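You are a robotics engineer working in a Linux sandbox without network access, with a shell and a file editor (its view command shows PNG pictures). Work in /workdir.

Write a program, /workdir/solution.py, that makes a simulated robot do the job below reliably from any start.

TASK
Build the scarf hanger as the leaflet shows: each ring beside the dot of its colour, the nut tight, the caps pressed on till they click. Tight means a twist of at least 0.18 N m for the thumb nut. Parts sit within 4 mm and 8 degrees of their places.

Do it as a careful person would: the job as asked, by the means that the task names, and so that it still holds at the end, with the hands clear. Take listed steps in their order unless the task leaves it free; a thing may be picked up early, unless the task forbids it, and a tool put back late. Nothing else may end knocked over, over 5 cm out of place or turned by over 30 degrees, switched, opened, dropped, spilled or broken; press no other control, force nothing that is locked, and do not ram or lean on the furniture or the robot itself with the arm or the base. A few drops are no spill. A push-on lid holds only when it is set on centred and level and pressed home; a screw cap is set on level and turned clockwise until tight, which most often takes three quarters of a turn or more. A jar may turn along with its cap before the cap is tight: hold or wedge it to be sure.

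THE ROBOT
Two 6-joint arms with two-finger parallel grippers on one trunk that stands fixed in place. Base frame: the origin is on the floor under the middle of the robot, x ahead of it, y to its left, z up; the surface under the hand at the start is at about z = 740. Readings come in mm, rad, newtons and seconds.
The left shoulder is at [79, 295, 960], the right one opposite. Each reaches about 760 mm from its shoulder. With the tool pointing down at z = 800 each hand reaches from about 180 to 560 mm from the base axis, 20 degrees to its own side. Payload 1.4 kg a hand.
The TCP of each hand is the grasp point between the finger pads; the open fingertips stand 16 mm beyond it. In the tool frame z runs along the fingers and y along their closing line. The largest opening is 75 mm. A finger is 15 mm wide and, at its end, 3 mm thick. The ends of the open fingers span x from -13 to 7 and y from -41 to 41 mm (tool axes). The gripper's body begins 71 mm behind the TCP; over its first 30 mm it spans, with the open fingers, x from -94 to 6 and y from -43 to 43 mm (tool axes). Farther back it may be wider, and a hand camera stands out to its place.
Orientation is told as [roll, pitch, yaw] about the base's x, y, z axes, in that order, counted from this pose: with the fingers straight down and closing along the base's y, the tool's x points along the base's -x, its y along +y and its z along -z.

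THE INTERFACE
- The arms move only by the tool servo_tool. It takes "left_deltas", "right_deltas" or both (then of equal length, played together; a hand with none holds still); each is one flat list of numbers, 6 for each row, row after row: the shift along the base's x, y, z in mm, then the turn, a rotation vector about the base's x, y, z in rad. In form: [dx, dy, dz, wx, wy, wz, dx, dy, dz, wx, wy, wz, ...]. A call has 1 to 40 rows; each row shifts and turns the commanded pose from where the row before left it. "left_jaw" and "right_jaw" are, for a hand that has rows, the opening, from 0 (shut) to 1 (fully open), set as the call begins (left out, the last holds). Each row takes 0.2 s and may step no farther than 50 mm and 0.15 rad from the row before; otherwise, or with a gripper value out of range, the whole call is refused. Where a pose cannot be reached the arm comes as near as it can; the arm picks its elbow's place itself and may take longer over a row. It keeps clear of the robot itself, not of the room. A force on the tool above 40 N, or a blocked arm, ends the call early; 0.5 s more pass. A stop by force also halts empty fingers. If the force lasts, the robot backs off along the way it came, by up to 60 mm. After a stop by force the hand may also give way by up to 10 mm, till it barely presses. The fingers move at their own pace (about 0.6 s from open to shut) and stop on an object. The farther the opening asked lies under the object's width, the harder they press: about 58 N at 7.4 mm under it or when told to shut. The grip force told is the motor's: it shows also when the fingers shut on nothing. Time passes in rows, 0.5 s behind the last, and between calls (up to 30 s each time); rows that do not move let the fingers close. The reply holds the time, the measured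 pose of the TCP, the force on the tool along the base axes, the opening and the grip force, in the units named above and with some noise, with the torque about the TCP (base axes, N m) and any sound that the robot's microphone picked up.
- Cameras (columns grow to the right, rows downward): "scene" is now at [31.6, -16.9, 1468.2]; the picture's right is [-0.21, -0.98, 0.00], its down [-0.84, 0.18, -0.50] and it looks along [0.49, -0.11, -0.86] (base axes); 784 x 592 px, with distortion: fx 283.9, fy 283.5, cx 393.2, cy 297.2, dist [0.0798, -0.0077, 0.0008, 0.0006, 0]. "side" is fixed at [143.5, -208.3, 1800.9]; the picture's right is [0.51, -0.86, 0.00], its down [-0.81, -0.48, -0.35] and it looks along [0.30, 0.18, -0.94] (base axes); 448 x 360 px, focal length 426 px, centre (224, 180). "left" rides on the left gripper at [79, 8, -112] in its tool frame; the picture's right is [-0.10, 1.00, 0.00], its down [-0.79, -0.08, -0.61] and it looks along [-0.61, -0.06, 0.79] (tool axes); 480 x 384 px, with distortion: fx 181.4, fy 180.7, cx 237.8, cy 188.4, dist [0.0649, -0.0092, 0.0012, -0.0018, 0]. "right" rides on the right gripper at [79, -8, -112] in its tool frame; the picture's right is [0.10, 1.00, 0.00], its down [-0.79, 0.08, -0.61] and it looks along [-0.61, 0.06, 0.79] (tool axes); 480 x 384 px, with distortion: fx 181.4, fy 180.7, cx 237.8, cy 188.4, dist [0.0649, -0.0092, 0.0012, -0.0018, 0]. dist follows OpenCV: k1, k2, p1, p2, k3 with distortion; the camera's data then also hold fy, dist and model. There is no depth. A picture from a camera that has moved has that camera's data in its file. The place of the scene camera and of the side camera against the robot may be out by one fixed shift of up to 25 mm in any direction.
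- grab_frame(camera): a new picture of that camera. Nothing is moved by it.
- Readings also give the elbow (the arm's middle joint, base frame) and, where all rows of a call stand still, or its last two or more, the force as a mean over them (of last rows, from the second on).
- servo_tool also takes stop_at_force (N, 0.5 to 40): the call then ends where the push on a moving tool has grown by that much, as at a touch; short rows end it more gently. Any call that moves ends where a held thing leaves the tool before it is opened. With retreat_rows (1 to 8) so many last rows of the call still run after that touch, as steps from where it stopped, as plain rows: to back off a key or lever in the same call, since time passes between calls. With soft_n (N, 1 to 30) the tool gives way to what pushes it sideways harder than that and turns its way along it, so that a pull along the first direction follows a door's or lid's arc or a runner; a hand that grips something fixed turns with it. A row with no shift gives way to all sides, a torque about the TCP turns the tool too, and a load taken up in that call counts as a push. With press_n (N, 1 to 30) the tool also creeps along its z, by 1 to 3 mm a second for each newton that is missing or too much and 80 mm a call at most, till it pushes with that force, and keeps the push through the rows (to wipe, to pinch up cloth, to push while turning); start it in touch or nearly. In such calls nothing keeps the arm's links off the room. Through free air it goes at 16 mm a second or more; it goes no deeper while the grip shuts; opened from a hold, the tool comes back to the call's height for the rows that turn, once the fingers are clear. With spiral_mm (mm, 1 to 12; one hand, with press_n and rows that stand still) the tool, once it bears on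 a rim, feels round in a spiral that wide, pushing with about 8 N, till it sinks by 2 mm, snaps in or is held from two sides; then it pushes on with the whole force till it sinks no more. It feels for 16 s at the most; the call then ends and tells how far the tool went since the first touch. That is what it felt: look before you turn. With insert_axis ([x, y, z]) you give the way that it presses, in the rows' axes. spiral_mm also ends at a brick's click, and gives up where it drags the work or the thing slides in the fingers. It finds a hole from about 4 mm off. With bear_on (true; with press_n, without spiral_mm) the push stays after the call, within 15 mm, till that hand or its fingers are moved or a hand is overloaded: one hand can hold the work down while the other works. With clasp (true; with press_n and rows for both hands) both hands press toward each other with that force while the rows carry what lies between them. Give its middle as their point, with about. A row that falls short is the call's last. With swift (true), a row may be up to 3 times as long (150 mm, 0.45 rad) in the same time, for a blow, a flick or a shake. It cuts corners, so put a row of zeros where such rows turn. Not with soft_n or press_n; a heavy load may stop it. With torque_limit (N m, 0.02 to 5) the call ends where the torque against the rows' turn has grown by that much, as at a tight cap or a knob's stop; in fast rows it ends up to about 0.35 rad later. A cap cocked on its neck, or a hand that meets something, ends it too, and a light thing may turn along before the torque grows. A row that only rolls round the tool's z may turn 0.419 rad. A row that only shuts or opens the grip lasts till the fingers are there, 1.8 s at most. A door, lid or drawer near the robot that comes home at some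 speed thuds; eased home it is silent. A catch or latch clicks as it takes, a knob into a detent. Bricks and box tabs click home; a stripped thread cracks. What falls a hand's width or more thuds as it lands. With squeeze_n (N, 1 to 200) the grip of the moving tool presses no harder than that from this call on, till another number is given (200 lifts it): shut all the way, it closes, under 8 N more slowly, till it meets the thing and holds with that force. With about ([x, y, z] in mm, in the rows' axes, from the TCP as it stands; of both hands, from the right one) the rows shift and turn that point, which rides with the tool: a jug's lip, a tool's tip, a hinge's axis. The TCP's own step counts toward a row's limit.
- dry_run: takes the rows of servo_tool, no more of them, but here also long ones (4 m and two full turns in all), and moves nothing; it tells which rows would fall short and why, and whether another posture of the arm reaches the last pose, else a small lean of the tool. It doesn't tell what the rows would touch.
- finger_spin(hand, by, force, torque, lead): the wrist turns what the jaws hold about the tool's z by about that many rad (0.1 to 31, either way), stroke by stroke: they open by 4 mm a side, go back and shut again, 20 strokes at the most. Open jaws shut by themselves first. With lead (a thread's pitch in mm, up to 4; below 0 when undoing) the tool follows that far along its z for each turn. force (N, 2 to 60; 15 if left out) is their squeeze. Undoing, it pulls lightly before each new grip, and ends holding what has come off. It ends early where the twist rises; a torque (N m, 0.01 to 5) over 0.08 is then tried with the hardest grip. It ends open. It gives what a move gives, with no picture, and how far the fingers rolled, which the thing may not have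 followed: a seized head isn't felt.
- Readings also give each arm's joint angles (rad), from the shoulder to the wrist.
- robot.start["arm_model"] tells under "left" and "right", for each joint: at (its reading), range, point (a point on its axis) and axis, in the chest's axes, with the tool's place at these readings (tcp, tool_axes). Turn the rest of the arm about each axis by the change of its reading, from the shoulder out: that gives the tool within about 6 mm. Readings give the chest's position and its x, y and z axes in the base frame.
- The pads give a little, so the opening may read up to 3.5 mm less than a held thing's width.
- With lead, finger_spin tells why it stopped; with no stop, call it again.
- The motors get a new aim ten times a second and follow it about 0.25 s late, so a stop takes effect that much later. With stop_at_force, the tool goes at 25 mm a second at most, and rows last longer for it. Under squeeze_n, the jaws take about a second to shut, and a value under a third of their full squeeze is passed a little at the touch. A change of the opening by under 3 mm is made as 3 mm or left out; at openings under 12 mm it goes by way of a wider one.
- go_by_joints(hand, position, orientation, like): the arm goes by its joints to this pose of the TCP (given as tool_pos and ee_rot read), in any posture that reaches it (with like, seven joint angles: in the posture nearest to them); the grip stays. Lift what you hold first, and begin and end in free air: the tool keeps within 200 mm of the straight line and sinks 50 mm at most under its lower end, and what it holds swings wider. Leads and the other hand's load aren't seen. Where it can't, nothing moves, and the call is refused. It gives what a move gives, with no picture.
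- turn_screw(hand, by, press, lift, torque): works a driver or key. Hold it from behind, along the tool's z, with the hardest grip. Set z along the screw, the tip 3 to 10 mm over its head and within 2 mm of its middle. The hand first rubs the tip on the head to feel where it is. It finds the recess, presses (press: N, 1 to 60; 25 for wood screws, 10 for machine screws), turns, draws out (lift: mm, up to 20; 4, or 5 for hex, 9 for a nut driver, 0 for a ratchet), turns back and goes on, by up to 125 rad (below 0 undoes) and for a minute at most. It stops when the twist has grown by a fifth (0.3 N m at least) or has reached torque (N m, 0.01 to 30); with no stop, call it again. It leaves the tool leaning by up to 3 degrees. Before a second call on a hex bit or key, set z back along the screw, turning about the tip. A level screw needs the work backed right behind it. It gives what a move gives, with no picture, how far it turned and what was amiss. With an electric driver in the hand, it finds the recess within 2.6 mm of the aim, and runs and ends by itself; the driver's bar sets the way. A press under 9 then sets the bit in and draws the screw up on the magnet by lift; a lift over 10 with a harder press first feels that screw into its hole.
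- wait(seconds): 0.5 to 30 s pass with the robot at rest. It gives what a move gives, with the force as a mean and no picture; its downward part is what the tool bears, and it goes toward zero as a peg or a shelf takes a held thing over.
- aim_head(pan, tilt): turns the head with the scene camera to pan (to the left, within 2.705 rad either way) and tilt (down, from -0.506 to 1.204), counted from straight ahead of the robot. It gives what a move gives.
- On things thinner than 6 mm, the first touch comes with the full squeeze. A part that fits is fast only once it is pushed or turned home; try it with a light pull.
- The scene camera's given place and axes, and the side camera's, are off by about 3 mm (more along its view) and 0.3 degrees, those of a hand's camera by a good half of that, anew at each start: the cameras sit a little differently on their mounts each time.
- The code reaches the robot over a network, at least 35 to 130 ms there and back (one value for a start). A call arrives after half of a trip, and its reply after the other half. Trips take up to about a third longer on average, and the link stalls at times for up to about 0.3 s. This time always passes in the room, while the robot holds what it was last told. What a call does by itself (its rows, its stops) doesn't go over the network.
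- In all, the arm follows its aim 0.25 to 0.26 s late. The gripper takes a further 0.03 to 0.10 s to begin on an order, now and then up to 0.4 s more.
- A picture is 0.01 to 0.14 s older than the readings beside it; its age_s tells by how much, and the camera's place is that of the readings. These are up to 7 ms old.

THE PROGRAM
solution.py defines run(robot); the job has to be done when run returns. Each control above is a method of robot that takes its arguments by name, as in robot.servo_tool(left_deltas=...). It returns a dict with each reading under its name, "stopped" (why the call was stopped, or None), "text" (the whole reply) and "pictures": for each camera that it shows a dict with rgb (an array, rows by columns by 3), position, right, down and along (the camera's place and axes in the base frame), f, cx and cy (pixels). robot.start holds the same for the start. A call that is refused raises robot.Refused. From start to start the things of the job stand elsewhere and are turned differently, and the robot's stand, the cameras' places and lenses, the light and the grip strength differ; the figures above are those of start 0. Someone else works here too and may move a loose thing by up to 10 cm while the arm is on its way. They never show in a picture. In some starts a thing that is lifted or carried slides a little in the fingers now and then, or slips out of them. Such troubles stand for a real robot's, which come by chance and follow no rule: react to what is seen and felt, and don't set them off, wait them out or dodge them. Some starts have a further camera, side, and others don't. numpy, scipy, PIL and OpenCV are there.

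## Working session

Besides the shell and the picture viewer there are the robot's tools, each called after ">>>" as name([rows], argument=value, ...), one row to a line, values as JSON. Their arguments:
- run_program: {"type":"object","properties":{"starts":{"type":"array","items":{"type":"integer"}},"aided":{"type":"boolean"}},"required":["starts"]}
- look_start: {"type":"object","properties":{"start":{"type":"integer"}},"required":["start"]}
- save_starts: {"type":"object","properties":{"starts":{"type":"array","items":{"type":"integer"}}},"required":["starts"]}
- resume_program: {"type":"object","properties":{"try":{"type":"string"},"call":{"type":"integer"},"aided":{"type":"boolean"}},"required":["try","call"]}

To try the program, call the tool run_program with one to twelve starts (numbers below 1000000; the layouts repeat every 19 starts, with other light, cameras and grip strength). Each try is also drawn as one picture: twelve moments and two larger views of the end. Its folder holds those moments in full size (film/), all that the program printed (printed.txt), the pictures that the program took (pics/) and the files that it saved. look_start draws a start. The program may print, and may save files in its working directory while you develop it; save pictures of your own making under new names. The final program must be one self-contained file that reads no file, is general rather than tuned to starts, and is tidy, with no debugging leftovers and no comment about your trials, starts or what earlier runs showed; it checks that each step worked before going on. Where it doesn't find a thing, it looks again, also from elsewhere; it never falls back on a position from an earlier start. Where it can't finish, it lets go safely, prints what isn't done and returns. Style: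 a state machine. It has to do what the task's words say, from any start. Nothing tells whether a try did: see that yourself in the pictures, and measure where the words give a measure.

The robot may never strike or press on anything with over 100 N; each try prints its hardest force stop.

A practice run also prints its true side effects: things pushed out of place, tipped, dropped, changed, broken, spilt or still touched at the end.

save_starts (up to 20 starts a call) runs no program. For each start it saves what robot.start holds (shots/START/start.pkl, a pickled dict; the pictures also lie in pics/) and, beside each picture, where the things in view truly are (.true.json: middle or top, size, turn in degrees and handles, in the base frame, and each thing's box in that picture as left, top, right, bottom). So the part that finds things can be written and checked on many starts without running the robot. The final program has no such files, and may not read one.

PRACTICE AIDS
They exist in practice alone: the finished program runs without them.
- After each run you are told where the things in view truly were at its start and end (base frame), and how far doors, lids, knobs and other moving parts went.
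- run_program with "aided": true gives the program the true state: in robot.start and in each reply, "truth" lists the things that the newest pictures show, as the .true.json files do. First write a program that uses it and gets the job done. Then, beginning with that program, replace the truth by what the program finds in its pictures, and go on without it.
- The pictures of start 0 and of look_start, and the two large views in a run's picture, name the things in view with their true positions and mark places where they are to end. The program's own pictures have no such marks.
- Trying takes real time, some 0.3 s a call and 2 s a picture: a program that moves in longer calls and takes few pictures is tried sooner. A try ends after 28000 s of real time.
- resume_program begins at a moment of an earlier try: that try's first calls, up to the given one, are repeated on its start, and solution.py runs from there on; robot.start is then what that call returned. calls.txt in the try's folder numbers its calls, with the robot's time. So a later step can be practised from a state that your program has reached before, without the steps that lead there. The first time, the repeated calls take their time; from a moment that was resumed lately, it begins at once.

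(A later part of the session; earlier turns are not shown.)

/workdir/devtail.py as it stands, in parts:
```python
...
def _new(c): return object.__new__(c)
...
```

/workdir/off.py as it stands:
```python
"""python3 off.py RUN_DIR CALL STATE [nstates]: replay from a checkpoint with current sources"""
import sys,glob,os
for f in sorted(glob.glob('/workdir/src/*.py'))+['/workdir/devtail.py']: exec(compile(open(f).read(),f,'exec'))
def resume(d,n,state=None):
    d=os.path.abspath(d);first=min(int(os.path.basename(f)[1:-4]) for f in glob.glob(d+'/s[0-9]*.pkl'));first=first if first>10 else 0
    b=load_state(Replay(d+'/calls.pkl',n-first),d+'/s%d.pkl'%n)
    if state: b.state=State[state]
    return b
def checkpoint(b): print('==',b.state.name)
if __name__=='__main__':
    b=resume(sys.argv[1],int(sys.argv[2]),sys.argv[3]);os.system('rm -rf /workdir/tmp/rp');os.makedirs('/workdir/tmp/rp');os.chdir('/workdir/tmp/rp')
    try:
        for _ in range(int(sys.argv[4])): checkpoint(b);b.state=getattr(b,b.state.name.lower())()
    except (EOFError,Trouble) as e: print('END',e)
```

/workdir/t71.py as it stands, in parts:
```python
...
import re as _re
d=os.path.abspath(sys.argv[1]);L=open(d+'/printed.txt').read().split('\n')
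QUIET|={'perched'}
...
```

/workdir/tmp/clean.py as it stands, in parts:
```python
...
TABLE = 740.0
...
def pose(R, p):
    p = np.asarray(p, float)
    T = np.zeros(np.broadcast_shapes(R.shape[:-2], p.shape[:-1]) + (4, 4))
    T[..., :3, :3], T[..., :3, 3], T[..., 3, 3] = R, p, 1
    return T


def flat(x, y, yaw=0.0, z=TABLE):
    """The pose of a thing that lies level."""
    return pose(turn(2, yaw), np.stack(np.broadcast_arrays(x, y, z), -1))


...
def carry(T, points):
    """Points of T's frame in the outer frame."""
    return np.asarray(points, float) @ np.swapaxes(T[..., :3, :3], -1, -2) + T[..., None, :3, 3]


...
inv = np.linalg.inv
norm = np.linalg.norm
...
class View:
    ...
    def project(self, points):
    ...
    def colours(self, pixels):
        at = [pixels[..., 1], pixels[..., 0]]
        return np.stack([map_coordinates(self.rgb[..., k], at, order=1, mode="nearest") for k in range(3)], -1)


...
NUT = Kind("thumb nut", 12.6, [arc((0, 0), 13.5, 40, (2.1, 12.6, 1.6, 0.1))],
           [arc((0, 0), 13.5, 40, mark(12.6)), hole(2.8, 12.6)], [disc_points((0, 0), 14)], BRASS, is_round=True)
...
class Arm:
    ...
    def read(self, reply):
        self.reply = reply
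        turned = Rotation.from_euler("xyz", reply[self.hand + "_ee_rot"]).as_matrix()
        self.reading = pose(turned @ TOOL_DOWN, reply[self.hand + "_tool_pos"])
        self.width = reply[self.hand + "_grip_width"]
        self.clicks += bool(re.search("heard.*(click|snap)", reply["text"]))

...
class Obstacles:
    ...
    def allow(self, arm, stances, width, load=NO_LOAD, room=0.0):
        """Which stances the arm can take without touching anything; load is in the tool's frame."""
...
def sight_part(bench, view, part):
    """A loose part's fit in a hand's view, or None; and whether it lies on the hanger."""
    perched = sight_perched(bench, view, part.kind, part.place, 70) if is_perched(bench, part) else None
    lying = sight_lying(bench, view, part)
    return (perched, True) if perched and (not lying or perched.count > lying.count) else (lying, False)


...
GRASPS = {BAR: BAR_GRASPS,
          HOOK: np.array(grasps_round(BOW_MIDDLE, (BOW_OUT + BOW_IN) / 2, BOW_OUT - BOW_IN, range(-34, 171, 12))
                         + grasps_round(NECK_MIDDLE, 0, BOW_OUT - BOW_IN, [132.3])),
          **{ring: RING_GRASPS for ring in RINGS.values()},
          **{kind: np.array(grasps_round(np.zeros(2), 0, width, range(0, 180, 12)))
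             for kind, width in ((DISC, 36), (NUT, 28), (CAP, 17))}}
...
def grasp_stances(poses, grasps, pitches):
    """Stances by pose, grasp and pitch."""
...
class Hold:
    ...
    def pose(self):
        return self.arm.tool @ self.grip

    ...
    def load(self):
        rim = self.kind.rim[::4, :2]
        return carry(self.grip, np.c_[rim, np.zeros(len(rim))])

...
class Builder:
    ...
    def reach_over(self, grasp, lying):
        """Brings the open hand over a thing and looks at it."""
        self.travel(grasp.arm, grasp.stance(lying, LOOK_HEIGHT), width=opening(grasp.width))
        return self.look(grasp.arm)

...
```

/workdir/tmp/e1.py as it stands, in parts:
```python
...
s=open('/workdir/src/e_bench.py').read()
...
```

View /workdir/tmp/a.png

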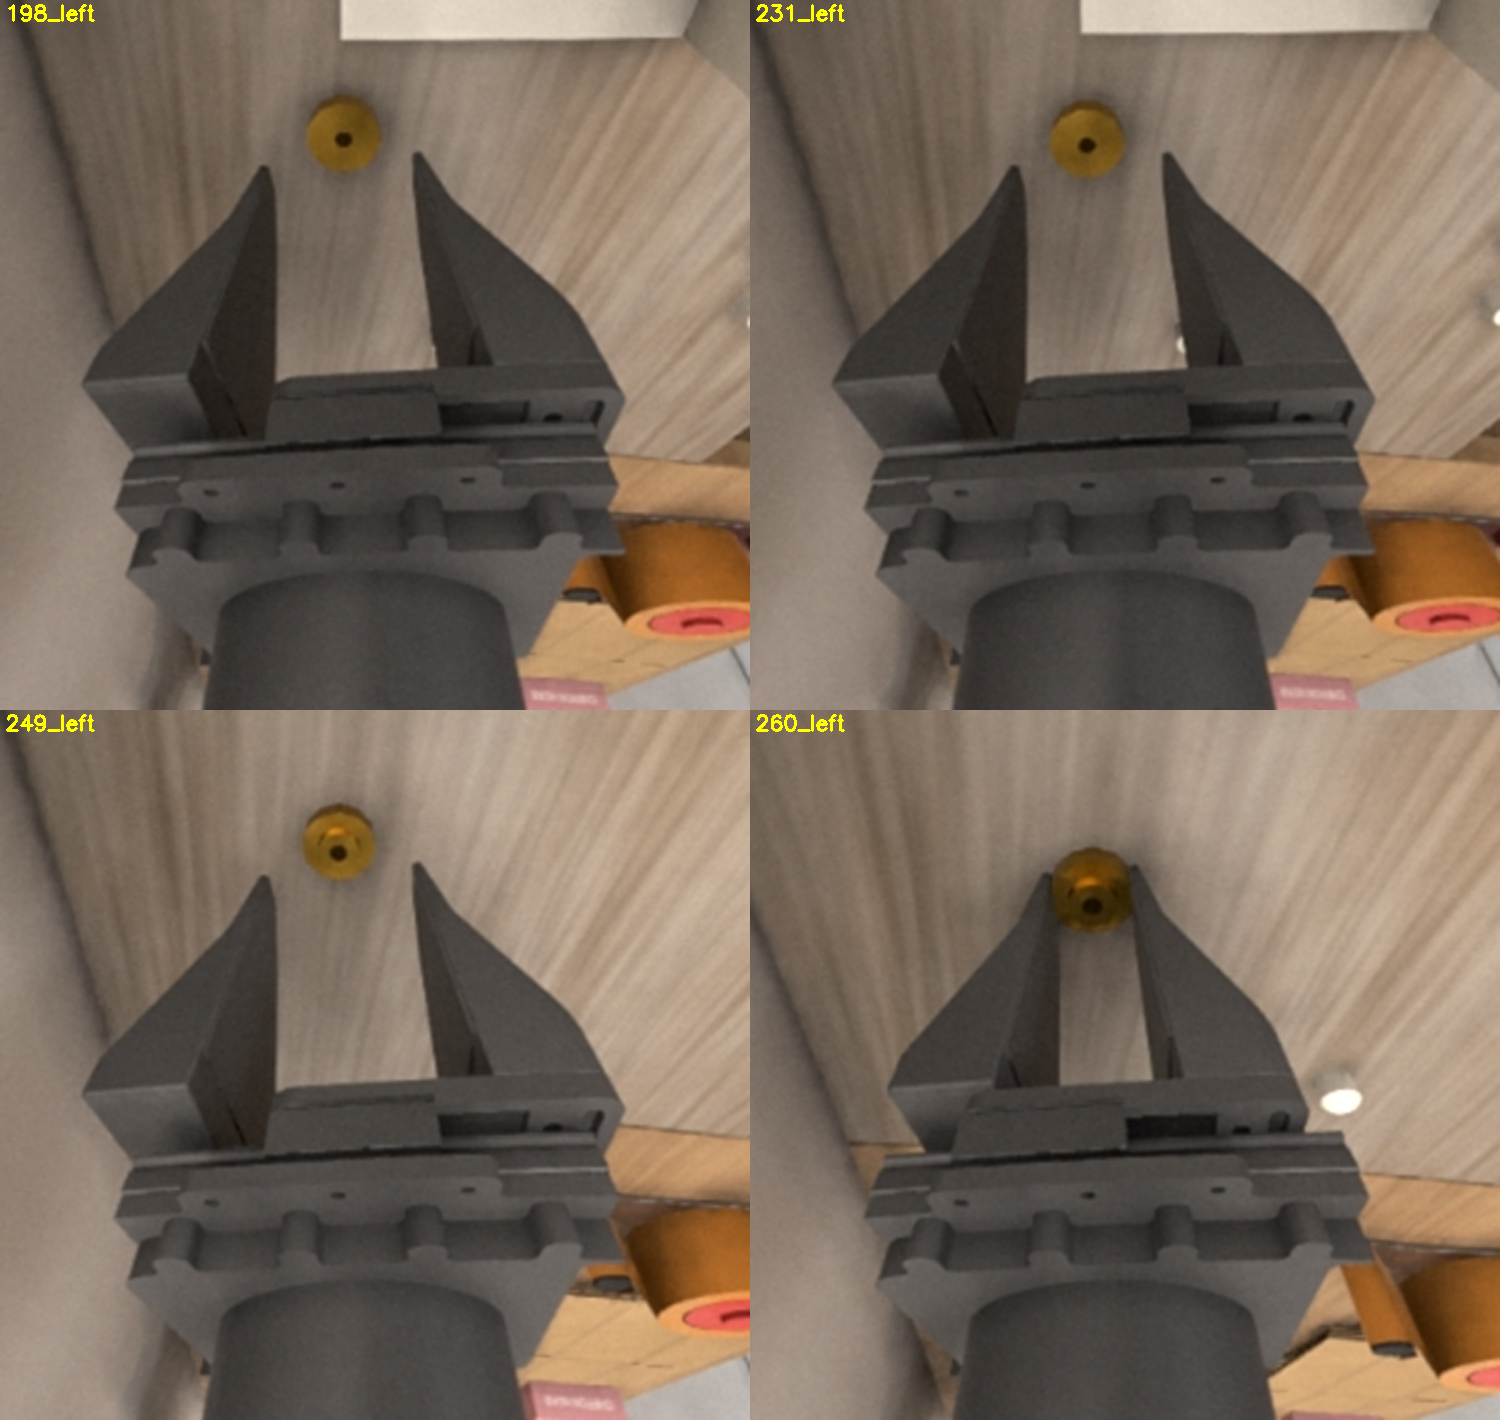

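```bash
cd /workdir; cat > t73.py <<'E'
import sys,glob,re,pickle,io,contextlib
from off import *
import off
out=[]
dirs=sorted(glob.glob('runs/03[123789]_start*'))[int(sys.argv[1])::2]
off.overlay=lambda *a,**k:None
for d in dirs:
    L=open(d+'/printed.txt').read().split('\n')
    for i,l in enumerate(L):
        if l.startswith('pick thumb nut'):
            j=i
            while not L[j].startswith('== '): j-=1
            n=int(L[j].split()[1])
            try:
                with contextlib.redirect_stdout(io.StringIO()):
                    b=resume(d,n,'PICK')
                    view=b.reach_over(b.hop.grasp,b.hop.part.pose)
                    fit,perched=sight_part(b.bench,view,b.hop.part)
                out.append((d,n,dict(view.__dict__),fit.pose,fit.share,perched))
            except Exception as e: print(d,n,'ERR',repr(e)[:80])
pickle.dump(out,open('tmp/nuts%s.pkl'%sys.argv[1],'wb'));print(len(out))
E
(OMP_NUM_THREADS=1 python3 t73.py 0 & OMP_NUM_THREADS=1 python3 t73.py 1; wait) 2>&1 | tail -20
```

```text
runs/032_start105 155 ERR EOFError('diverged at 2 servo_tool grab_frame')
runs/032_start105 199 ERR EOFError('diverged at 2 servo_tool grab_frame')
runs/032_start95 203 ERR EOFError('diverged at 2 grab_frame servo_tool')
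51
runs/031_start82 226 ERR EOFError('diverged at 2 grab_frame servo_tool')
runs/031_start82 249 ERR EOFError('diverged at 2 grab_frame servo_tool')
64
```

```bash
cd /workdir; sed -n 60,209p src/a_geom.py; cat src/e_bench.py
```

```text
    return np.arctan2(T[..., 1, 0], T[..., 0, 0])


def levelled(T, z=TABLE):
    return flat(T[0, 3], T[1, 3], yaw_of(T), z)


def grounded(T, eye, z=TABLE):
    """The level pose at height z that looks from eye most like T."""
    sight = T[:3, 3] - eye
    return flat(*(eye + sight * (z - eye[2]) / sight[2])[:2], yaw_of(T), z)


def raised(T, height):
    T = T.copy()
    T[..., 2, 3] += height
    return T


def carry(T, points):
    """Points of T's frame in the outer frame."""
    return np.asarray(points, float) @ np.swapaxes(T[..., :3, :3], -1, -2) + T[..., None, :3, 3]


def nudged(T, step):
    """T shifted by step[:3] and turned about its own origin by step[3:], in the outer frame's axes."""
    step = np.asarray(step, float)
    return pose(Rotation.from_rotvec(step[..., 3:6]).as_matrix() @ T[..., :3, :3], T[..., :3, 3] + step[..., :3])


def gap(A, B):
    """The step that nudges B onto A."""
    spin = Rotation.from_matrix(A[..., :3, :3] @ np.swapaxes(B[..., :3, :3], -1, -2)).as_rotvec()
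    return np.concatenate([A[..., :3, 3] - B[..., :3, 3], spin], -1)


def wrapped(angle):
    return (angle + np.pi) % (2 * np.pi) - np.pi


def sweep(first, last):
    """The angles after the first, up to the last, in steps that one row can turn."""
    return np.linspace(first, last, int(abs(last - first) / 0.12) + 2)[1:]


inv = np.linalg.inv
norm = np.linalg.norm


# ---------------------------------------------------------------- kinematics

ARM_BASE = {"left": np.array([60.0, 300.0, 960.0]), "right": np.array([60.0, -300.0, 960.0])}
LINKS = np.array([[20, 0, 0], [0, 0, 264], [245, 0, 60], [0, 0, -74], [0, 0, 0], [-44, 0, -166.3]])
JOINT_AXES = (2, 1, 1, 1, 0, 2)
STRAIGHT_ELBOW = -np.arctan2(LINKS[2, 0], LINKS[2, 2])
LEAST_BEND = 0.35  # A straighter arm lies far from where it is read.
JOINT_LOW = np.array([-2.0, -1.0, -1.5, -3.0, -1.4, -1.95])
JOINT_HIGH = np.array([2.0, 1.9, 1.38, -0.12, 1.4, 1.95])


def forward(hand, joints):
    """The tool's pose and the ends of the links, for any array of joint angles."""
    R, p, ends = np.eye(3), ARM_BASE[hand], []
    for i, axis in enumerate(JOINT_AXES):
        R = R @ turn(axis, joints[..., i])
        p = p + R @ LINKS[i]
        ends.append(p)
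    return pose(R @ TOOL_DOWN, p), np.stack(ends, -2)


def inverse(hand, T, least_bend=0.0):
    """Joint angles for any array of tool poses; beyond its reach the elbow keeps the least bend."""
    wrist = T[..., :3, 3] + T[..., :3, :3] @ LINKS[5] - ARM_BASE[hand]
    swing = np.arctan2(wrist[..., 1], wrist[..., 0])
    M = turn(2, -swing) @ T[..., :3, :3] @ TOOL_DOWN
    pitch = np.arctan2(M[..., 0, 2], M[..., 2, 2])
    out = np.hypot(wrist[..., 0], wrist[..., 1]) - LINKS[0, 0] - LINKS[3, 2] * np.sin(pitch)
    up = wrist[..., 2] - LINKS[3, 2] * np.cos(pitch)
    upper, fore = norm(LINKS[1]), norm(LINKS[2])
    span = np.minimum(np.hypot(out, up), np.sqrt(upper**2 + fore**2 + 2 * upper * fore * np.cos(least_bend)))
    shoulder = np.arctan2(out, up) - np.arccos(np.clip((upper**2 + span**2 - fore**2) / (2 * upper * span), -1, 1))
    elbow = np.arccos(np.clip((span**2 - upper**2 - fore**2) / (2 * upper * fore), -1, 1))
    elbow = elbow + STRAIGHT_ELBOW
    return np.stack([swing, shoulder, elbow, pitch - shoulder - elbow,
                     np.arcsin(np.clip(-M[..., 1, 2], -1, 1)), np.arctan2(M[..., 1, 0], M[..., 1, 1])], -1)


def joint_room(joints):
    """How far the joints are from their nearest limit, or the arm from the end of its reach."""
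    reach = 0.8 * ((joints[..., 2] - STRAIGHT_ELBOW) ** 2 - LEAST_BEND ** 2) - 0.03
    return np.minimum(np.minimum(joints - JOINT_LOW, JOINT_HIGH - joints).min(-1), reach)


def body_room(hand, points):
    """How far each set of a hand's points keeps from the robot's deck and from the foot of its arm."""
    deck = np.max([points[..., 0] - 178, np.abs(points[..., 1]) - 498, points[..., 2] - 883], 0)
    return np.minimum(deck, norm(points[..., :2] - ARM_BASE[hand][:2], axis=-1) - 78).min(-1)


# A stance is (x, y, height, yaw, pitch): where the fingertips are, how high above the table they end,
# and how the hand is turned about the vertical and leans about its closing line, which stays level.
TIP = np.array([0.5, 0.0, 13.0])


def tool_at(stance):
    x, y, height, yaw, pitch = np.moveaxis(np.asarray(stance, float), -1, 0)
    R = turn(2, yaw) @ turn(1, -pitch) @ TOOL_DOWN
    z = TABLE + height + 3.0 * np.cos(pitch) + 4.5 * np.abs(np.sin(pitch))
    return pose(R, np.stack([x, y, z], -1) - R @ TIP)


def stance_of(tool):
    yaw = np.arctan2(-tool[0, 1], tool[1, 1])
    lean = turn(2, -yaw) @ tool[:3, 2]
    stance = np.r_[carry(tool, [TIP])[0, :2], 0, yaw, np.arctan2(lean[0], -lean[2])]
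    stance[2] = tool[2, 3] - tool_at(stance)[2, 3]
    return stance


def at_height(stance, height):
    stance = np.array(stance, float)
    stance[..., 2] = height
    return stance


# The hand's shape in the tool's frame; a finger's y counts from its pad.
FINGER = np.array([[-3, 0, 15.5], [4, 0, 15.5], [-3, 3, 15.5], [4, 3, 15.5], [-10, 0, 7], [6, 0, 7], [-10, 4.5, 7],
                   [6, 4.5, 7], [-24, 7, -9], [6, 7, -9], [-42, 18, -30], [8, 18, -30], [-60, 0, -50],
                   [9, 27, -56], [-90, 27, -66]])
BODY = np.array([(x, y * half, z) for z, half, xs in ((-70, 45, (-95, -44, 9)), (-100, 38, (-92, -44, 4)),
                                                      (-130, 34, (-78, -44, -10)), (-160, 36, (-80, -44, -8)))
                 for x in xs for y in (-1, 0, 1)])
CAMERA_BOX = np.array([(x, y, z) for x, z in ((60, -110), (97, -97), (112, -117), (80, -145)) for y in (-26, 0, 26)])
PALM = np.vstack([BODY, CAMERA_BOX])
FINGER_EDGE = np.array([[-25.6, 37.72, -8.92], [-19.6, 37.41, -1.92], [-13.6, 37.3, 5.08], [-8.6, 37.37, 11.08],
                        [-3.6, 37.81, 17.08], [4.46, 38.8, 18.12], [5.4, 40.91, 14.26], [5.4, 41.97, 8.07],
                        [5.4, 43.07, 1.89], [5.4, 44.15, -4.3]])
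FINGER_EDGE_NORMALS = np.array([[0, -1, 0]] * 5 + [[0.8, 0, 0.6]] + [[0, 0.9, 0.4]] * 4)
MIRROR = np.array([1, -1, 1])
WIDE_OPEN = 75.0


# The far end of the forearm, the wrist, and its motor that sticks out, from the middle of the wrist.
WRIST = np.array([(92, y, z) for y, z in ((-30, 0), (30, 0), (-20, -24), (20, -24), (0, 30))]
                 + [(x, y, z) for x, z in ((45, -30), (0, 0), (30, 74)) for y in (-40, 0, 40)])


def fingers(width):
    finger = FINGER + (0, width / 2, 0)
    return np.array([finger, finger * MIRROR])


# ---------------------------------------------------------------- the bench

TIGHT, ROOMY, WIDE = -8, 8, 34
NO_LOAD = np.zeros((0, 3))
CRUISE_HEIGHT = 48.0


class Obstacles:
    """The heights above the table that the hands and what they hold must stay over."""
    LOW, STEP = np.array([-200.0, -1100.0]), 2.0

    def __init__(self, heights=None):
        self.heights = np.zeros((650, 1100), np.float32) if heights is None else heights.copy()

    def add(self, corners, height, margin):
        corners = (corners[:, None, :2] + disc_points((0, 0), margin + 1, 8)).reshape(-1, 2)
        cells = np.round((corners - self.LOW) / self.STEP).astype(np.int32)[:, ::-1]
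        mask = cv2.fillConvexPoly(np.zeros(self.heights.shape, np.uint8), cv2.convexHull(cells), 1)
        np.maximum(self.heights, height, out=self.heights, where=mask > 0)

    def add_thing(self, kind, T, margin=2.5):
        for piece in kind.pieces:
            self.add(carry(T, np.c_[piece, np.zeros(len(piece))]), T[2, 3] - TABLE + kind.height + 1.5, margin)

    def clear(self, points):
        """Whether all points of each set are in free air."""
        cells = np.round((points[..., :2] - self.LOW) / self.STEP).astype(int)
        heights = self.heights[cells[..., 0].clip(0, 649), cells[..., 1].clip(0, 1099)]
        return (points[..., 2] - TABLE >= heights).all(-1)

    def allow(self, arm, stances, width, load=NO_LOAD, room=0.0):
        """Which stances the arm can take without touching anything; load is in the tool's frame."""
        tools = tool_at(stances)
        joints = arm.calibration.joints_for(tools)
        allowed = (joint_room(joints) > room) & (np.abs(stances[..., 3]) < 3.05)
        joints, hand = joints[allowed], np.vstack([*fingers(width), PALM])
        bare_tools, ends = forward(arm.hand, joints)
        ends = ends + (tools[allowed] - bare_tools)[:, None, :3, 3]
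        wrists = pose(turn(2, joints[:, 0]) @ turn(1, joints[:, 1:4].sum(1)), ends[:, 3])
        forearms = (ends[:, 1:2] + 2 * ends[:, 2:3]) / 3 + [[0, -45, 0], [0, 45, 0], [0, 0, -45]]
        points = np.concatenate([carry(tools[allowed], np.vstack([hand, load])), carry(wrists, WRIST), forearms], 1)
        allowed[allowed] = self.clear(points) & (body_room(arm.hand, carry(bare_tools, hand)) > min(100 * room, 9))
        return allowed


def between(a, b, count):
    return a[..., None, :] + (b - a)[..., None, :] * np.linspace(0, 1, count + 1)[1:, None]


def slide(start, goal, count=12):
    """Poses on the straight way from one pose to another."""
    return nudged(start, np.linspace(0, 1, count)[:, None] * gap(goal, start))


def bar_apart(A, B):
    """About how far the ends of the bar lie apart in two poses."""
    return norm(gap(A, B) * [1, 1, 0, 0, 0, 200], axis=-1)


def effort(a, b):
    return norm((b - a) * [1, 1, 1, 150, 200], axis=-1)


def around(stance, count, chance):
    """Stances near one, and no lower."""
    steps = chance.normal(size=(count, 5)) * (45, 45, 20, 0.25, 0.12)
    steps[:, 2] = np.abs(steps[:, 2])
    return stance + steps


class Part:
    """A part that lies loose."""

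    def __init__(self, kind, pose):
        self.kind, self.pose = kind, pose

    @property
    def place(self):
        return carry(self.pose, [self.kind.middle])[0, :2]


class Seat:
    """Where a part belongs, in the bar's frame; how high over that it meets the tip of its pin; and how
    far below that tip it is surely on the pin."""

    def __init__(self, kind, x, y, z, lift):
        self.kind, self.pose, self.lift = kind, flat(x, y, 0, z), lift
        self.sure_depth = 3.0 if kind in (NUT, CAP) else 0.4 * lift
        self.filled = self.checked = self.done = False


def seats_in_order(colours):
    return ([Seat(HOOK, 0, STUD_Y, 0, STUD_TOP - TAB_FOOT), Seat(DISC, 0, STUD_Y, BAR_TOP, STUD_TOP - BAR_TOP),
             Seat(NUT, 0, STUD_Y, BAR_TOP + DISC_TOP, STUD_TOP - BAR_TOP - DISC_TOP)]
            + [Seat(RINGS[colour], x, PEG_Y, 0, PEG_TOP - TAB_FOOT) for x, colour in zip(PEG_XS, colours)]
            + [Seat(CAP, x, PEG_Y, BAR_TOP, PEG_TOP - BAR_TOP) for x in PEG_XS])


class Bench:
    """Where everything stands, in the frame that the scene camera gives."""

    def __init__(self, bar, colours, low, high, leaflet):
        self.bar, self.low, self.high, self.leaflet = bar, low, high, leaflet
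        self.bar_outline, self.seats, self.parts = dotted_bar(colours), seats_in_order(colours), []
        self.fixed = {slack: self.furniture(16 + slack) for slack in (TIGHT, 0, ROOMY, WIDE)}
        x, y = np.meshgrid(np.arange(low[0], high[0], 7), np.arange(low[1], high[1], 7))
        self.bare = np.stack([x.ravel(), y.ravel(), np.full(x.size, TABLE)], -1)

    def furniture(self, margin):
        fixed = Obstacles()
        fixed.add(box_points(self.high[0], 1200, -1200, 1200), 2000, margin)
        fixed.add(box_points(0, 1200, self.high[1] + 110, 1200), 100, margin)
        fixed.add(box_points(0, 1200, -1200, self.low[1] - 150), 100, margin)
        for rise in np.linspace(0, LEAFLET_HEIGHT, 12):
            back = LEAFLET_HEIGHT * LEAFLET_LEAN + 4 if rise else LEAFLET_DEPTH
            slab = box_points(-LEAFLET_WIDTH / 2, LEAFLET_WIDTH / 2, rise * LEAFLET_LEAN, back)
            fixed.add(carry(self.leaflet, np.c_[slab, np.zeros(4)]), rise + margin + 10, margin)
        return fixed

    def seated(self):
        return [(seat.kind, self.bar @ seat.pose) for seat in self.seats if seat.filled]

    def things(self, without=None):
        return self.seated() + [(part.kind, part.pose) for part in self.parts if part is not without]

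    def reserved(self, site):
        """The room that the hanger needs on the table: at its site, and for the bar's way there."""
        zone = Obstacles()
        for seat in self.seats:
            if not seat.filled and not seat.kind.is_round:
                zone.add_thing(seat.kind, site @ seat.pose, 12)
        for x in () if self.seats[2].done else (-185, 185):
            zone.add(carry(site, np.c_[box_points(x - 10, x + 10, -52, 14), np.zeros(4)]), BAR_TOP, 6)
        for T in slide(self.bar, site) if site is not self.bar else []:
            for kind, seat in [(BAR, np.eye(4))] + [(seat.kind, seat.pose) for seat in self.seats if seat.filled]:
                zone.add_thing(kind, T @ seat, 12)
        return zone

    def obstacles(self, without=None, slack=0):
        """What is in the way, with so much slack beyond the usual margins."""
        obstacles = Obstacles(self.fixed[slack].heights)
        if without is not BAR:
            obstacles.add_thing(BAR, self.bar, 1.0 + slack / 4)
            # No pin may come between the fingers and a part that lies on the bar.
            margin = 8 if without and without.pose[2, 3] > TABLE + 1 else 3
            for x, y, top in [(x, PEG_Y, PEG_TOP) for x in PEG_XS] + [(0, STUD_Y, STUD_TOP)]:
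                obstacles.add(carry(self.bar, [[x, y, 0]]), top + 1.5, margin)
        for kind, T in self.things(without):
            obstacles.add_thing(kind, T, 2.5 + slack / 4)
        return obstacles

    def fit_bar(self, view, held=()):
        """The bar's fit in a view, near its known pose and leaving out what parts cover."""
        hidden = view.hidden.copy()
        for kind, T in self.things() + list(held):
            hide_thing(view, kind, T, 2)
        fit = best_fit(view, self.bar_outline, self.bar, np.array([3, 3, 1.5, 0.005, 0.005, 0.015]), 2)
        if fit.share < 0.65:
            wider = seek_bar(view, self.bar_outline, self.bar, np.array([10, 10, 1, 0.003, 0.003, 0.06]))
            fit = max(fit, wider, key=lambda fit: fit.count)
        note("bar", fit, view)
        view.hidden = hidden
        return fit

    def hide_leaflet(self, view):
        for low, high in zip(np.linspace(-0.5, 0.5, 5), np.linspace(-0.25, 0.5, 4)):
            x, y = np.meshgrid(np.linspace(low, high, 4) * LEAFLET_WIDTH, np.linspace(0, LEAFLET_HEIGHT, 8))
            view.hide(carry(self.leaflet @ LEAFLET_UPRIGHT, np.c_[x.ravel(), y.ravel(), np.zeros(x.size)]))

    def prepared(self, view):
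        self.hide_leaflet(view)
        view.balance(self.bare)
        return view

    def overhang(self, points):
        """How far each set of points reaches beyond the table's edges."""
        return np.maximum(self.low - points[..., :2], points[..., :2] - self.high).max((-1, -2))

    def refuge(self, arm, load):
        """The nearest stance in which a hand has room to spare."""
        here = at_height(arm.stance, max(arm.stance[2], CRUISE_HEIGHT))
        stances = around(here, 3000, np.random.default_rng(0))
        stances = stances[self.obstacles(slack=ROOMY).allow(arm, stances, arm.width, load, room=0.1)]
        return stances[effort(stances, here).argmin()] if len(stances) else here

    def route(self, arm, obstacles, goal, width, load):
        """Stances that lead to the goal: up, across and down. A load stays over the table."""
        here = arm.stance
        ends = np.array([here, goal])
        if effort(here, goal) > 40:
            lifted = at_height(ends, np.maximum(ends[:, 2], CRUISE_HEIGHT))
            ends = np.where(obstacles.allow(arm, lifted, width, load, room=-0.03)[:, None], lifted, ends)
        first, last = ends

        def passable(starts, stops):
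            ways = [between(a, b, int(effort(a, b) / 12) + 2)[:-1] for a, b in zip(starts, stops)]
            stances = np.vstack(ways)
            free = obstacles.allow(arm, stances, width, load, room=-0.03)
            if len(load):
                free &= stances[:, 0] > min(self.low[0] + 15, first[0] - 1, last[0] - 1)
            return np.logical_and.reduceat(free, np.cumsum([0] + [len(way) for way in ways[:-1]]))

        def detour(count, headroom):
            """The corners of the shortest way through a net of about so many free stances."""
            low, high = ends.min(0) - (180, 80, 0, 0.4, 0.2), ends.max(0) + (20, 80, headroom, 0.4, 0.2)
            low[2], high[0] = max(low[2], CRUISE_HEIGHT), max(high[0], 380)
            chance = np.random.default_rng(count)
            drawn = [low + (high - low) * chance.random((4 * count, 5))] + [around(end, count, chance) for end in ends]
            vias = np.vstack([ends] + [some[obstacles.allow(arm, some, width, load, room=0.05)][:len(some) // 5]
                                       for some in drawn])
            apart = effort(vias[:, None], vias)
            linked = apart.argsort().argsort() <= 12
            linked[:2, ::1 + count // 300] = True
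            a, b = np.nonzero(np.triu(linked | linked.T, 1))
            net = np.zeros(apart.shape)
            net[a, b] = (apart[a, b] + 25) * passable(vias[a], vias[b])
            onward, corners = dijkstra(net, directed=False, indices=1, return_predecessors=True)[1], [0]
            while onward[corners[-1]] >= 0:
                corners.append(onward[corners[-1]])
            return list(vias[corners[1:]])

        corners = [last] if passable([first], [last])[0] else []
        for count, headroom in ((150, 40), (450, 120), (1200, 60)):
            corners = corners or detour(count, headroom)
        if corners:
            corners = [here, first, first, *corners, last, goal]
            return np.vstack([between(a, b, int(effort(a, b) / 20) + 1) for a, b in itertools.pairwise(corners)])
```

```bash
cd /workdir; cat > t74.py <<'E'
from off import *
N=pickle.load(open('tmp/nuts0.pkl','rb'))+pickle.load(open('tmp/nuts1.pkl','rb'))
N.sort(key=lambda r:(r[0],r[1]))
ims=[]
for k,(d,n,vd,T,share,perched) in enumerate(N):
    v=_new(View);v.__dict__.update(vd)
    g=np.linspace(-19,19,96);x,y=np.meshgrid(g,g)
    e=carry(inv(T),[v.pose[:3,3]])[0];a=np.arctan2(e[1],e[0])
    P=carry(T@flat(0,0,a,0),np.stack([-y,x,np.full_like(x,12.6)],-1).reshape(-1,3))
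    c=v.colours(v.project(P)).reshape(96,96,3)
    im=np.clip(c[...,::-1]*170,0,255).astype(np.uint8).copy()
    cv2.putText(im,'%d %s'%(k,d.split('start')[1]),(1,9),0,0.35,(255,0,0),1);cv2.putText(im,'%.0f'%(T[2,3]-TABLE),(1,93),0,0.35,(255,0,0),1)
    ims.append(im)
while len(ims)%14: ims.append(ims[0]*0)
cv2.imwrite('tmp/a.png',np.vstack([np.hstack(ims[i:i+14]) for i in range(0,len(ims),14)]))
E
python3 t74.py
```

```text
Traceback (most recent call last):
  File "/workdir/t74.py", line 6, in <module>
    v=_new(View);v.__dict__.update(vd)
      ^^^^
NameError: name '_new' is not defined
```

View /workdir/tmp/a.png

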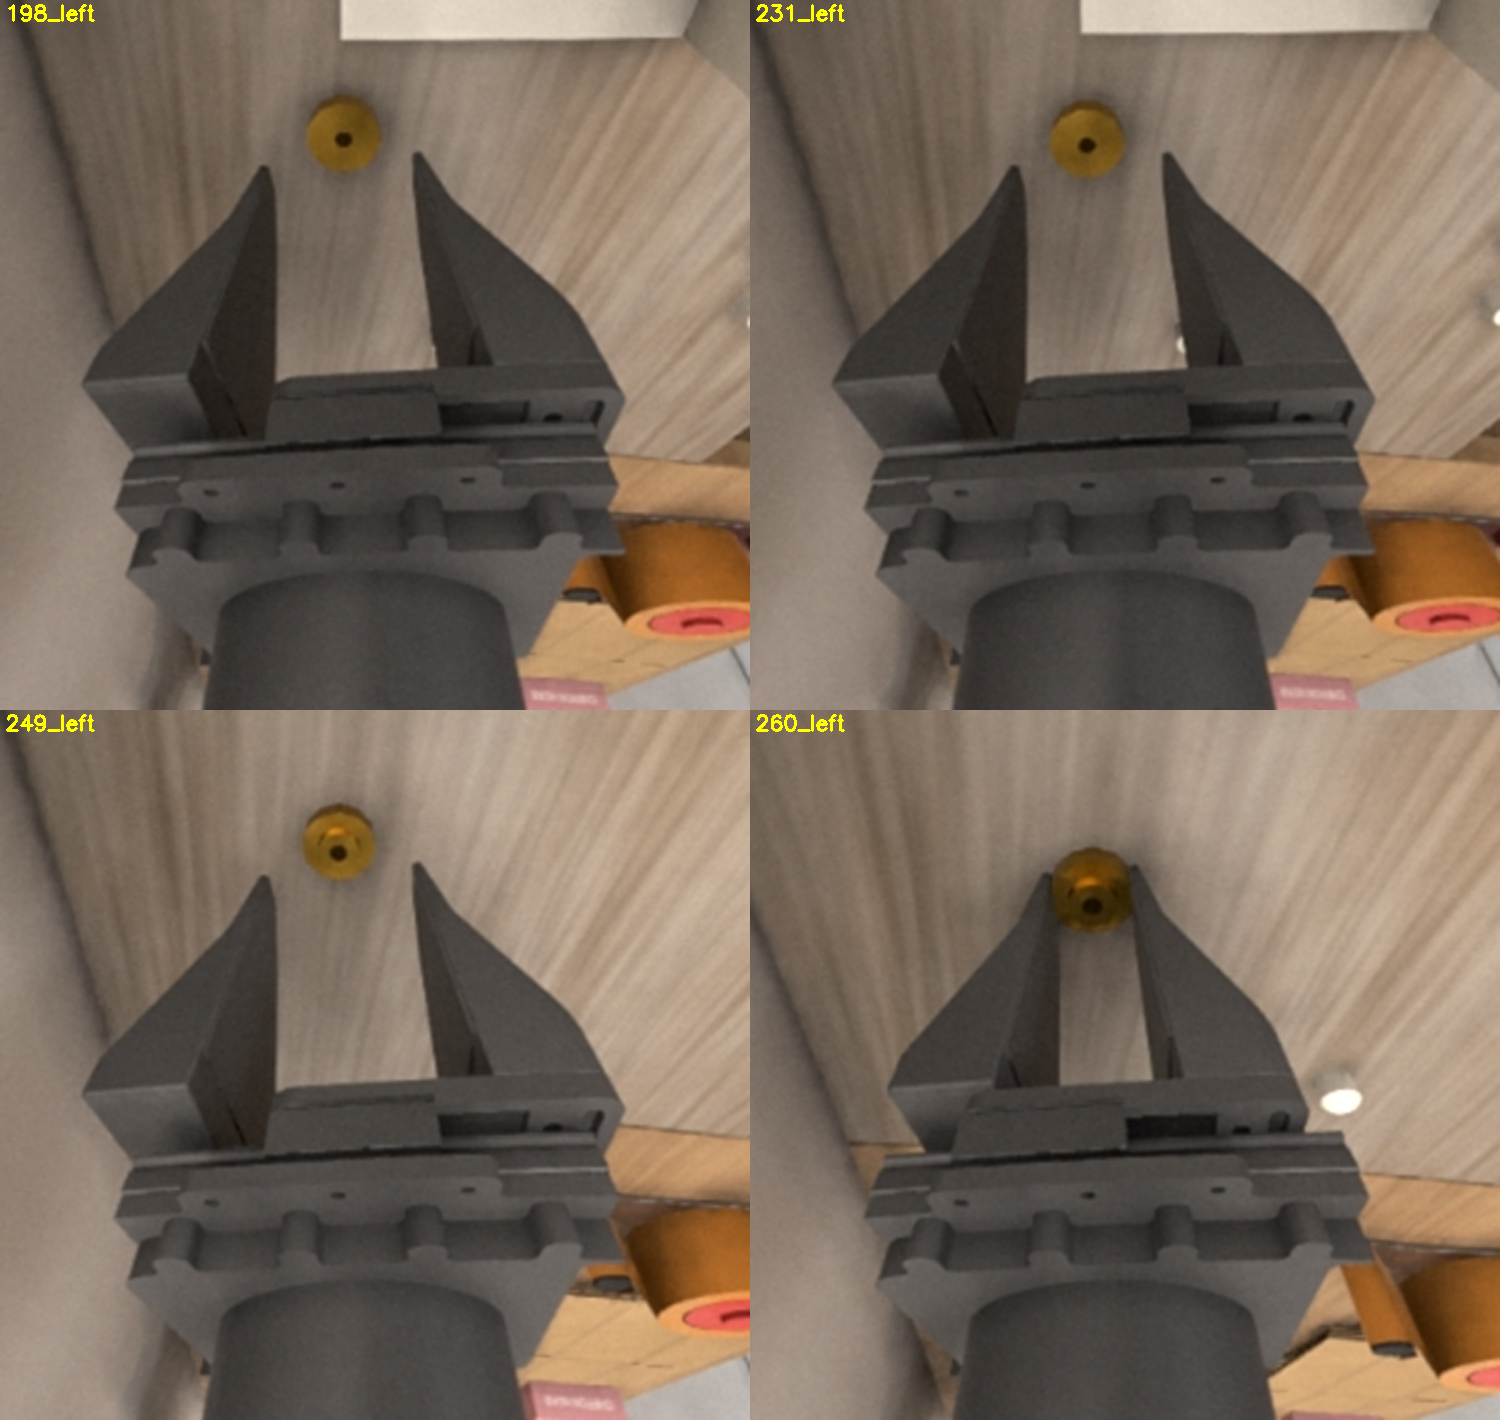

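```bash
cd /workdir; sed -i 's/_new(View)/object.__new__(View)/' t74.py; python3 t74.py
```

```text
(no output)
```

View /workdir/tmp/a.png

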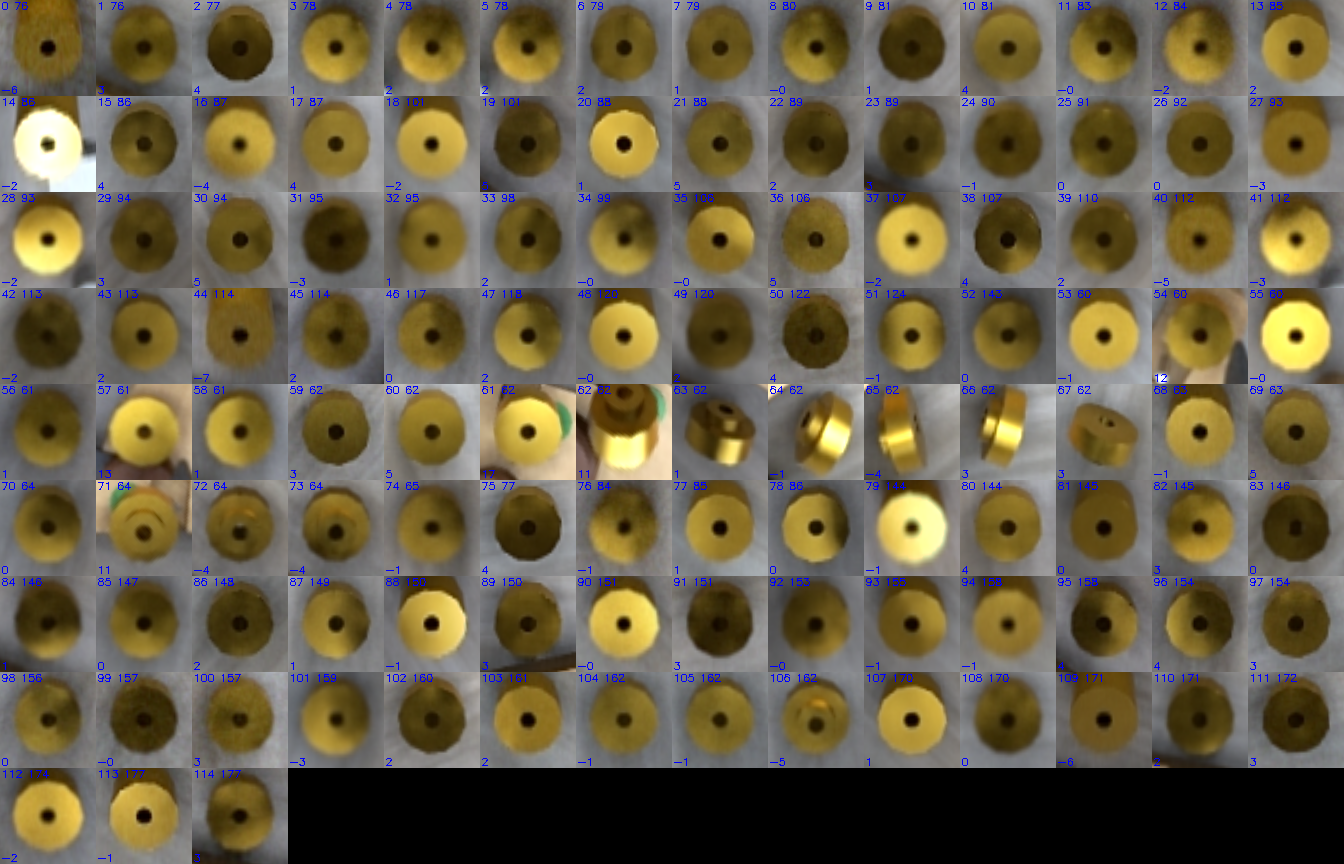

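```bash
cd /workdir; cat > t75.py <<'E'
from off import *
N=pickle.load(open('tmp/nuts0.pkl','rb'))+pickle.load(open('tmp/nuts1.pkl','rb'))
N.sort(key=lambda r:(r[0],r[1]))
def hub(view,T):
    x, y = np.meshgrid(np.arange(-7, 7.1, 0.5), np.arange(-7, 7.1, 0.5))
    top = np.stack([x, y, np.full(x.shape, NUT.height)], -1)
    light = view.colours(view.project(carry(T, top))).sum(-1)
    darkest = top.reshape(-1, 3)[np.argsort(light.ravel())[:40], :2].mean(0)
    sight = (0, 0, NUT.height) - carry(inv(T), [view.pose[:3, 3]])[0]
    slant = sight[:2] / -sight[2]
    return darkest @ slant / (slant @ slant + 0.02), norm(slant)
R=[]
for k,(d,n,vd,T,share,perched) in enumerate(N):
    v=object.__new__(View);v.__dict__.update(vd)
    R.append((*hub(v,T),k,share))
R.sort()
print(np.array(R[:6]));print(np.array(R[-16:]))
b=resume('runs/039_start162',215,'PICK')
xs=np.arange(260,620,30);ys=np.arange(-420,421,30)
print(b.bench.low,b.bench.high)
for P in ([47,20,-10,-33],[40,20,-10,-38]):
  for x in xs[::-1]:
    poses=flat(x,ys,0*ys)
    s=''
    for arm in b.arms:
        st=grasp_stances(poses,GRASPS[NUT],np.radians(P))
        a=b.bench.fixed[0].allow(arm,st,46,room=0.08).all(-1).sum(1)
        s+=''.join('.123456789'[min(k,9)] for k in a[::-1])+'  '
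    print(x,s)
  print()
E
python3 t75.py
```

```text
[[-8.95  0.54 63.    0.34]
 [-5.65  1.11 62.    0.48]
 [-3.94  0.68 65.    0.26]
 [-3.33  0.67 64.    0.25]
 [-2.36  0.53 67.    0.48]
 [-1.06  0.53 34.    0.66]]
[[  0.44   0.51  42.     0.74]
 [  0.49   0.53  87.     0.75]
 [  0.5    0.52  23.     0.8 ]
 [  0.5    0.53  75.     0.69]
 [  0.51   0.53  91.     0.72]
 [  0.55   0.54   2.     0.68]
 [  0.58   0.55  97.     0.74]
 [  0.64   0.52  89.     0.63]
 [  0.71   0.53  15.     0.62]
 [  0.76   0.55  19.     0.6 ]
 [  0.76   0.52  29.     0.61]
 [  1.1    0.71  66.     0.33]
 [  3.32   0.48  73.     0.64]
 [  4.11   0.48  72.     0.7 ]
 [  4.27   0.51 106.     0.59]
 [  5.25   0.45  71.     0.64]]
[ 253.47 -479.07] [648.47 454.93]
590 .............................  .............................  
560 .............................  .............................  
530 .............................  .............................  
500 .............................  .............................  
470 .............................  ............................1  
440 .1...........................  ..........................112  
410 .2211........................  ......................3333253  
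380 134434.......................  ....................114554663  
350 .34444531121.................  ................1232324344574  
320 .12343333343221..............  ..............134443435454552  
290 ..1222223444321..............  ..............12355533332333.  
260 ...1..11222231...............  ................22212221.112.  

590 .............................  .............................  
560 .............................  .............................  
530 .............................  .............................  
500 .............................  .............................  
470 .............................  ............................1  
440 .1...........................  ..........................112  
410 .1.1.........................  ......................2332333  
380 .21333.......................  ...................1124434343  
350 .2254555111..................  ................1233344546543  
320 .1143444443321...............  .............1123444454545542  
290 ...3333333321................  ...............12355444444421  
260 ...1111222331................  ................122222212121.  
```

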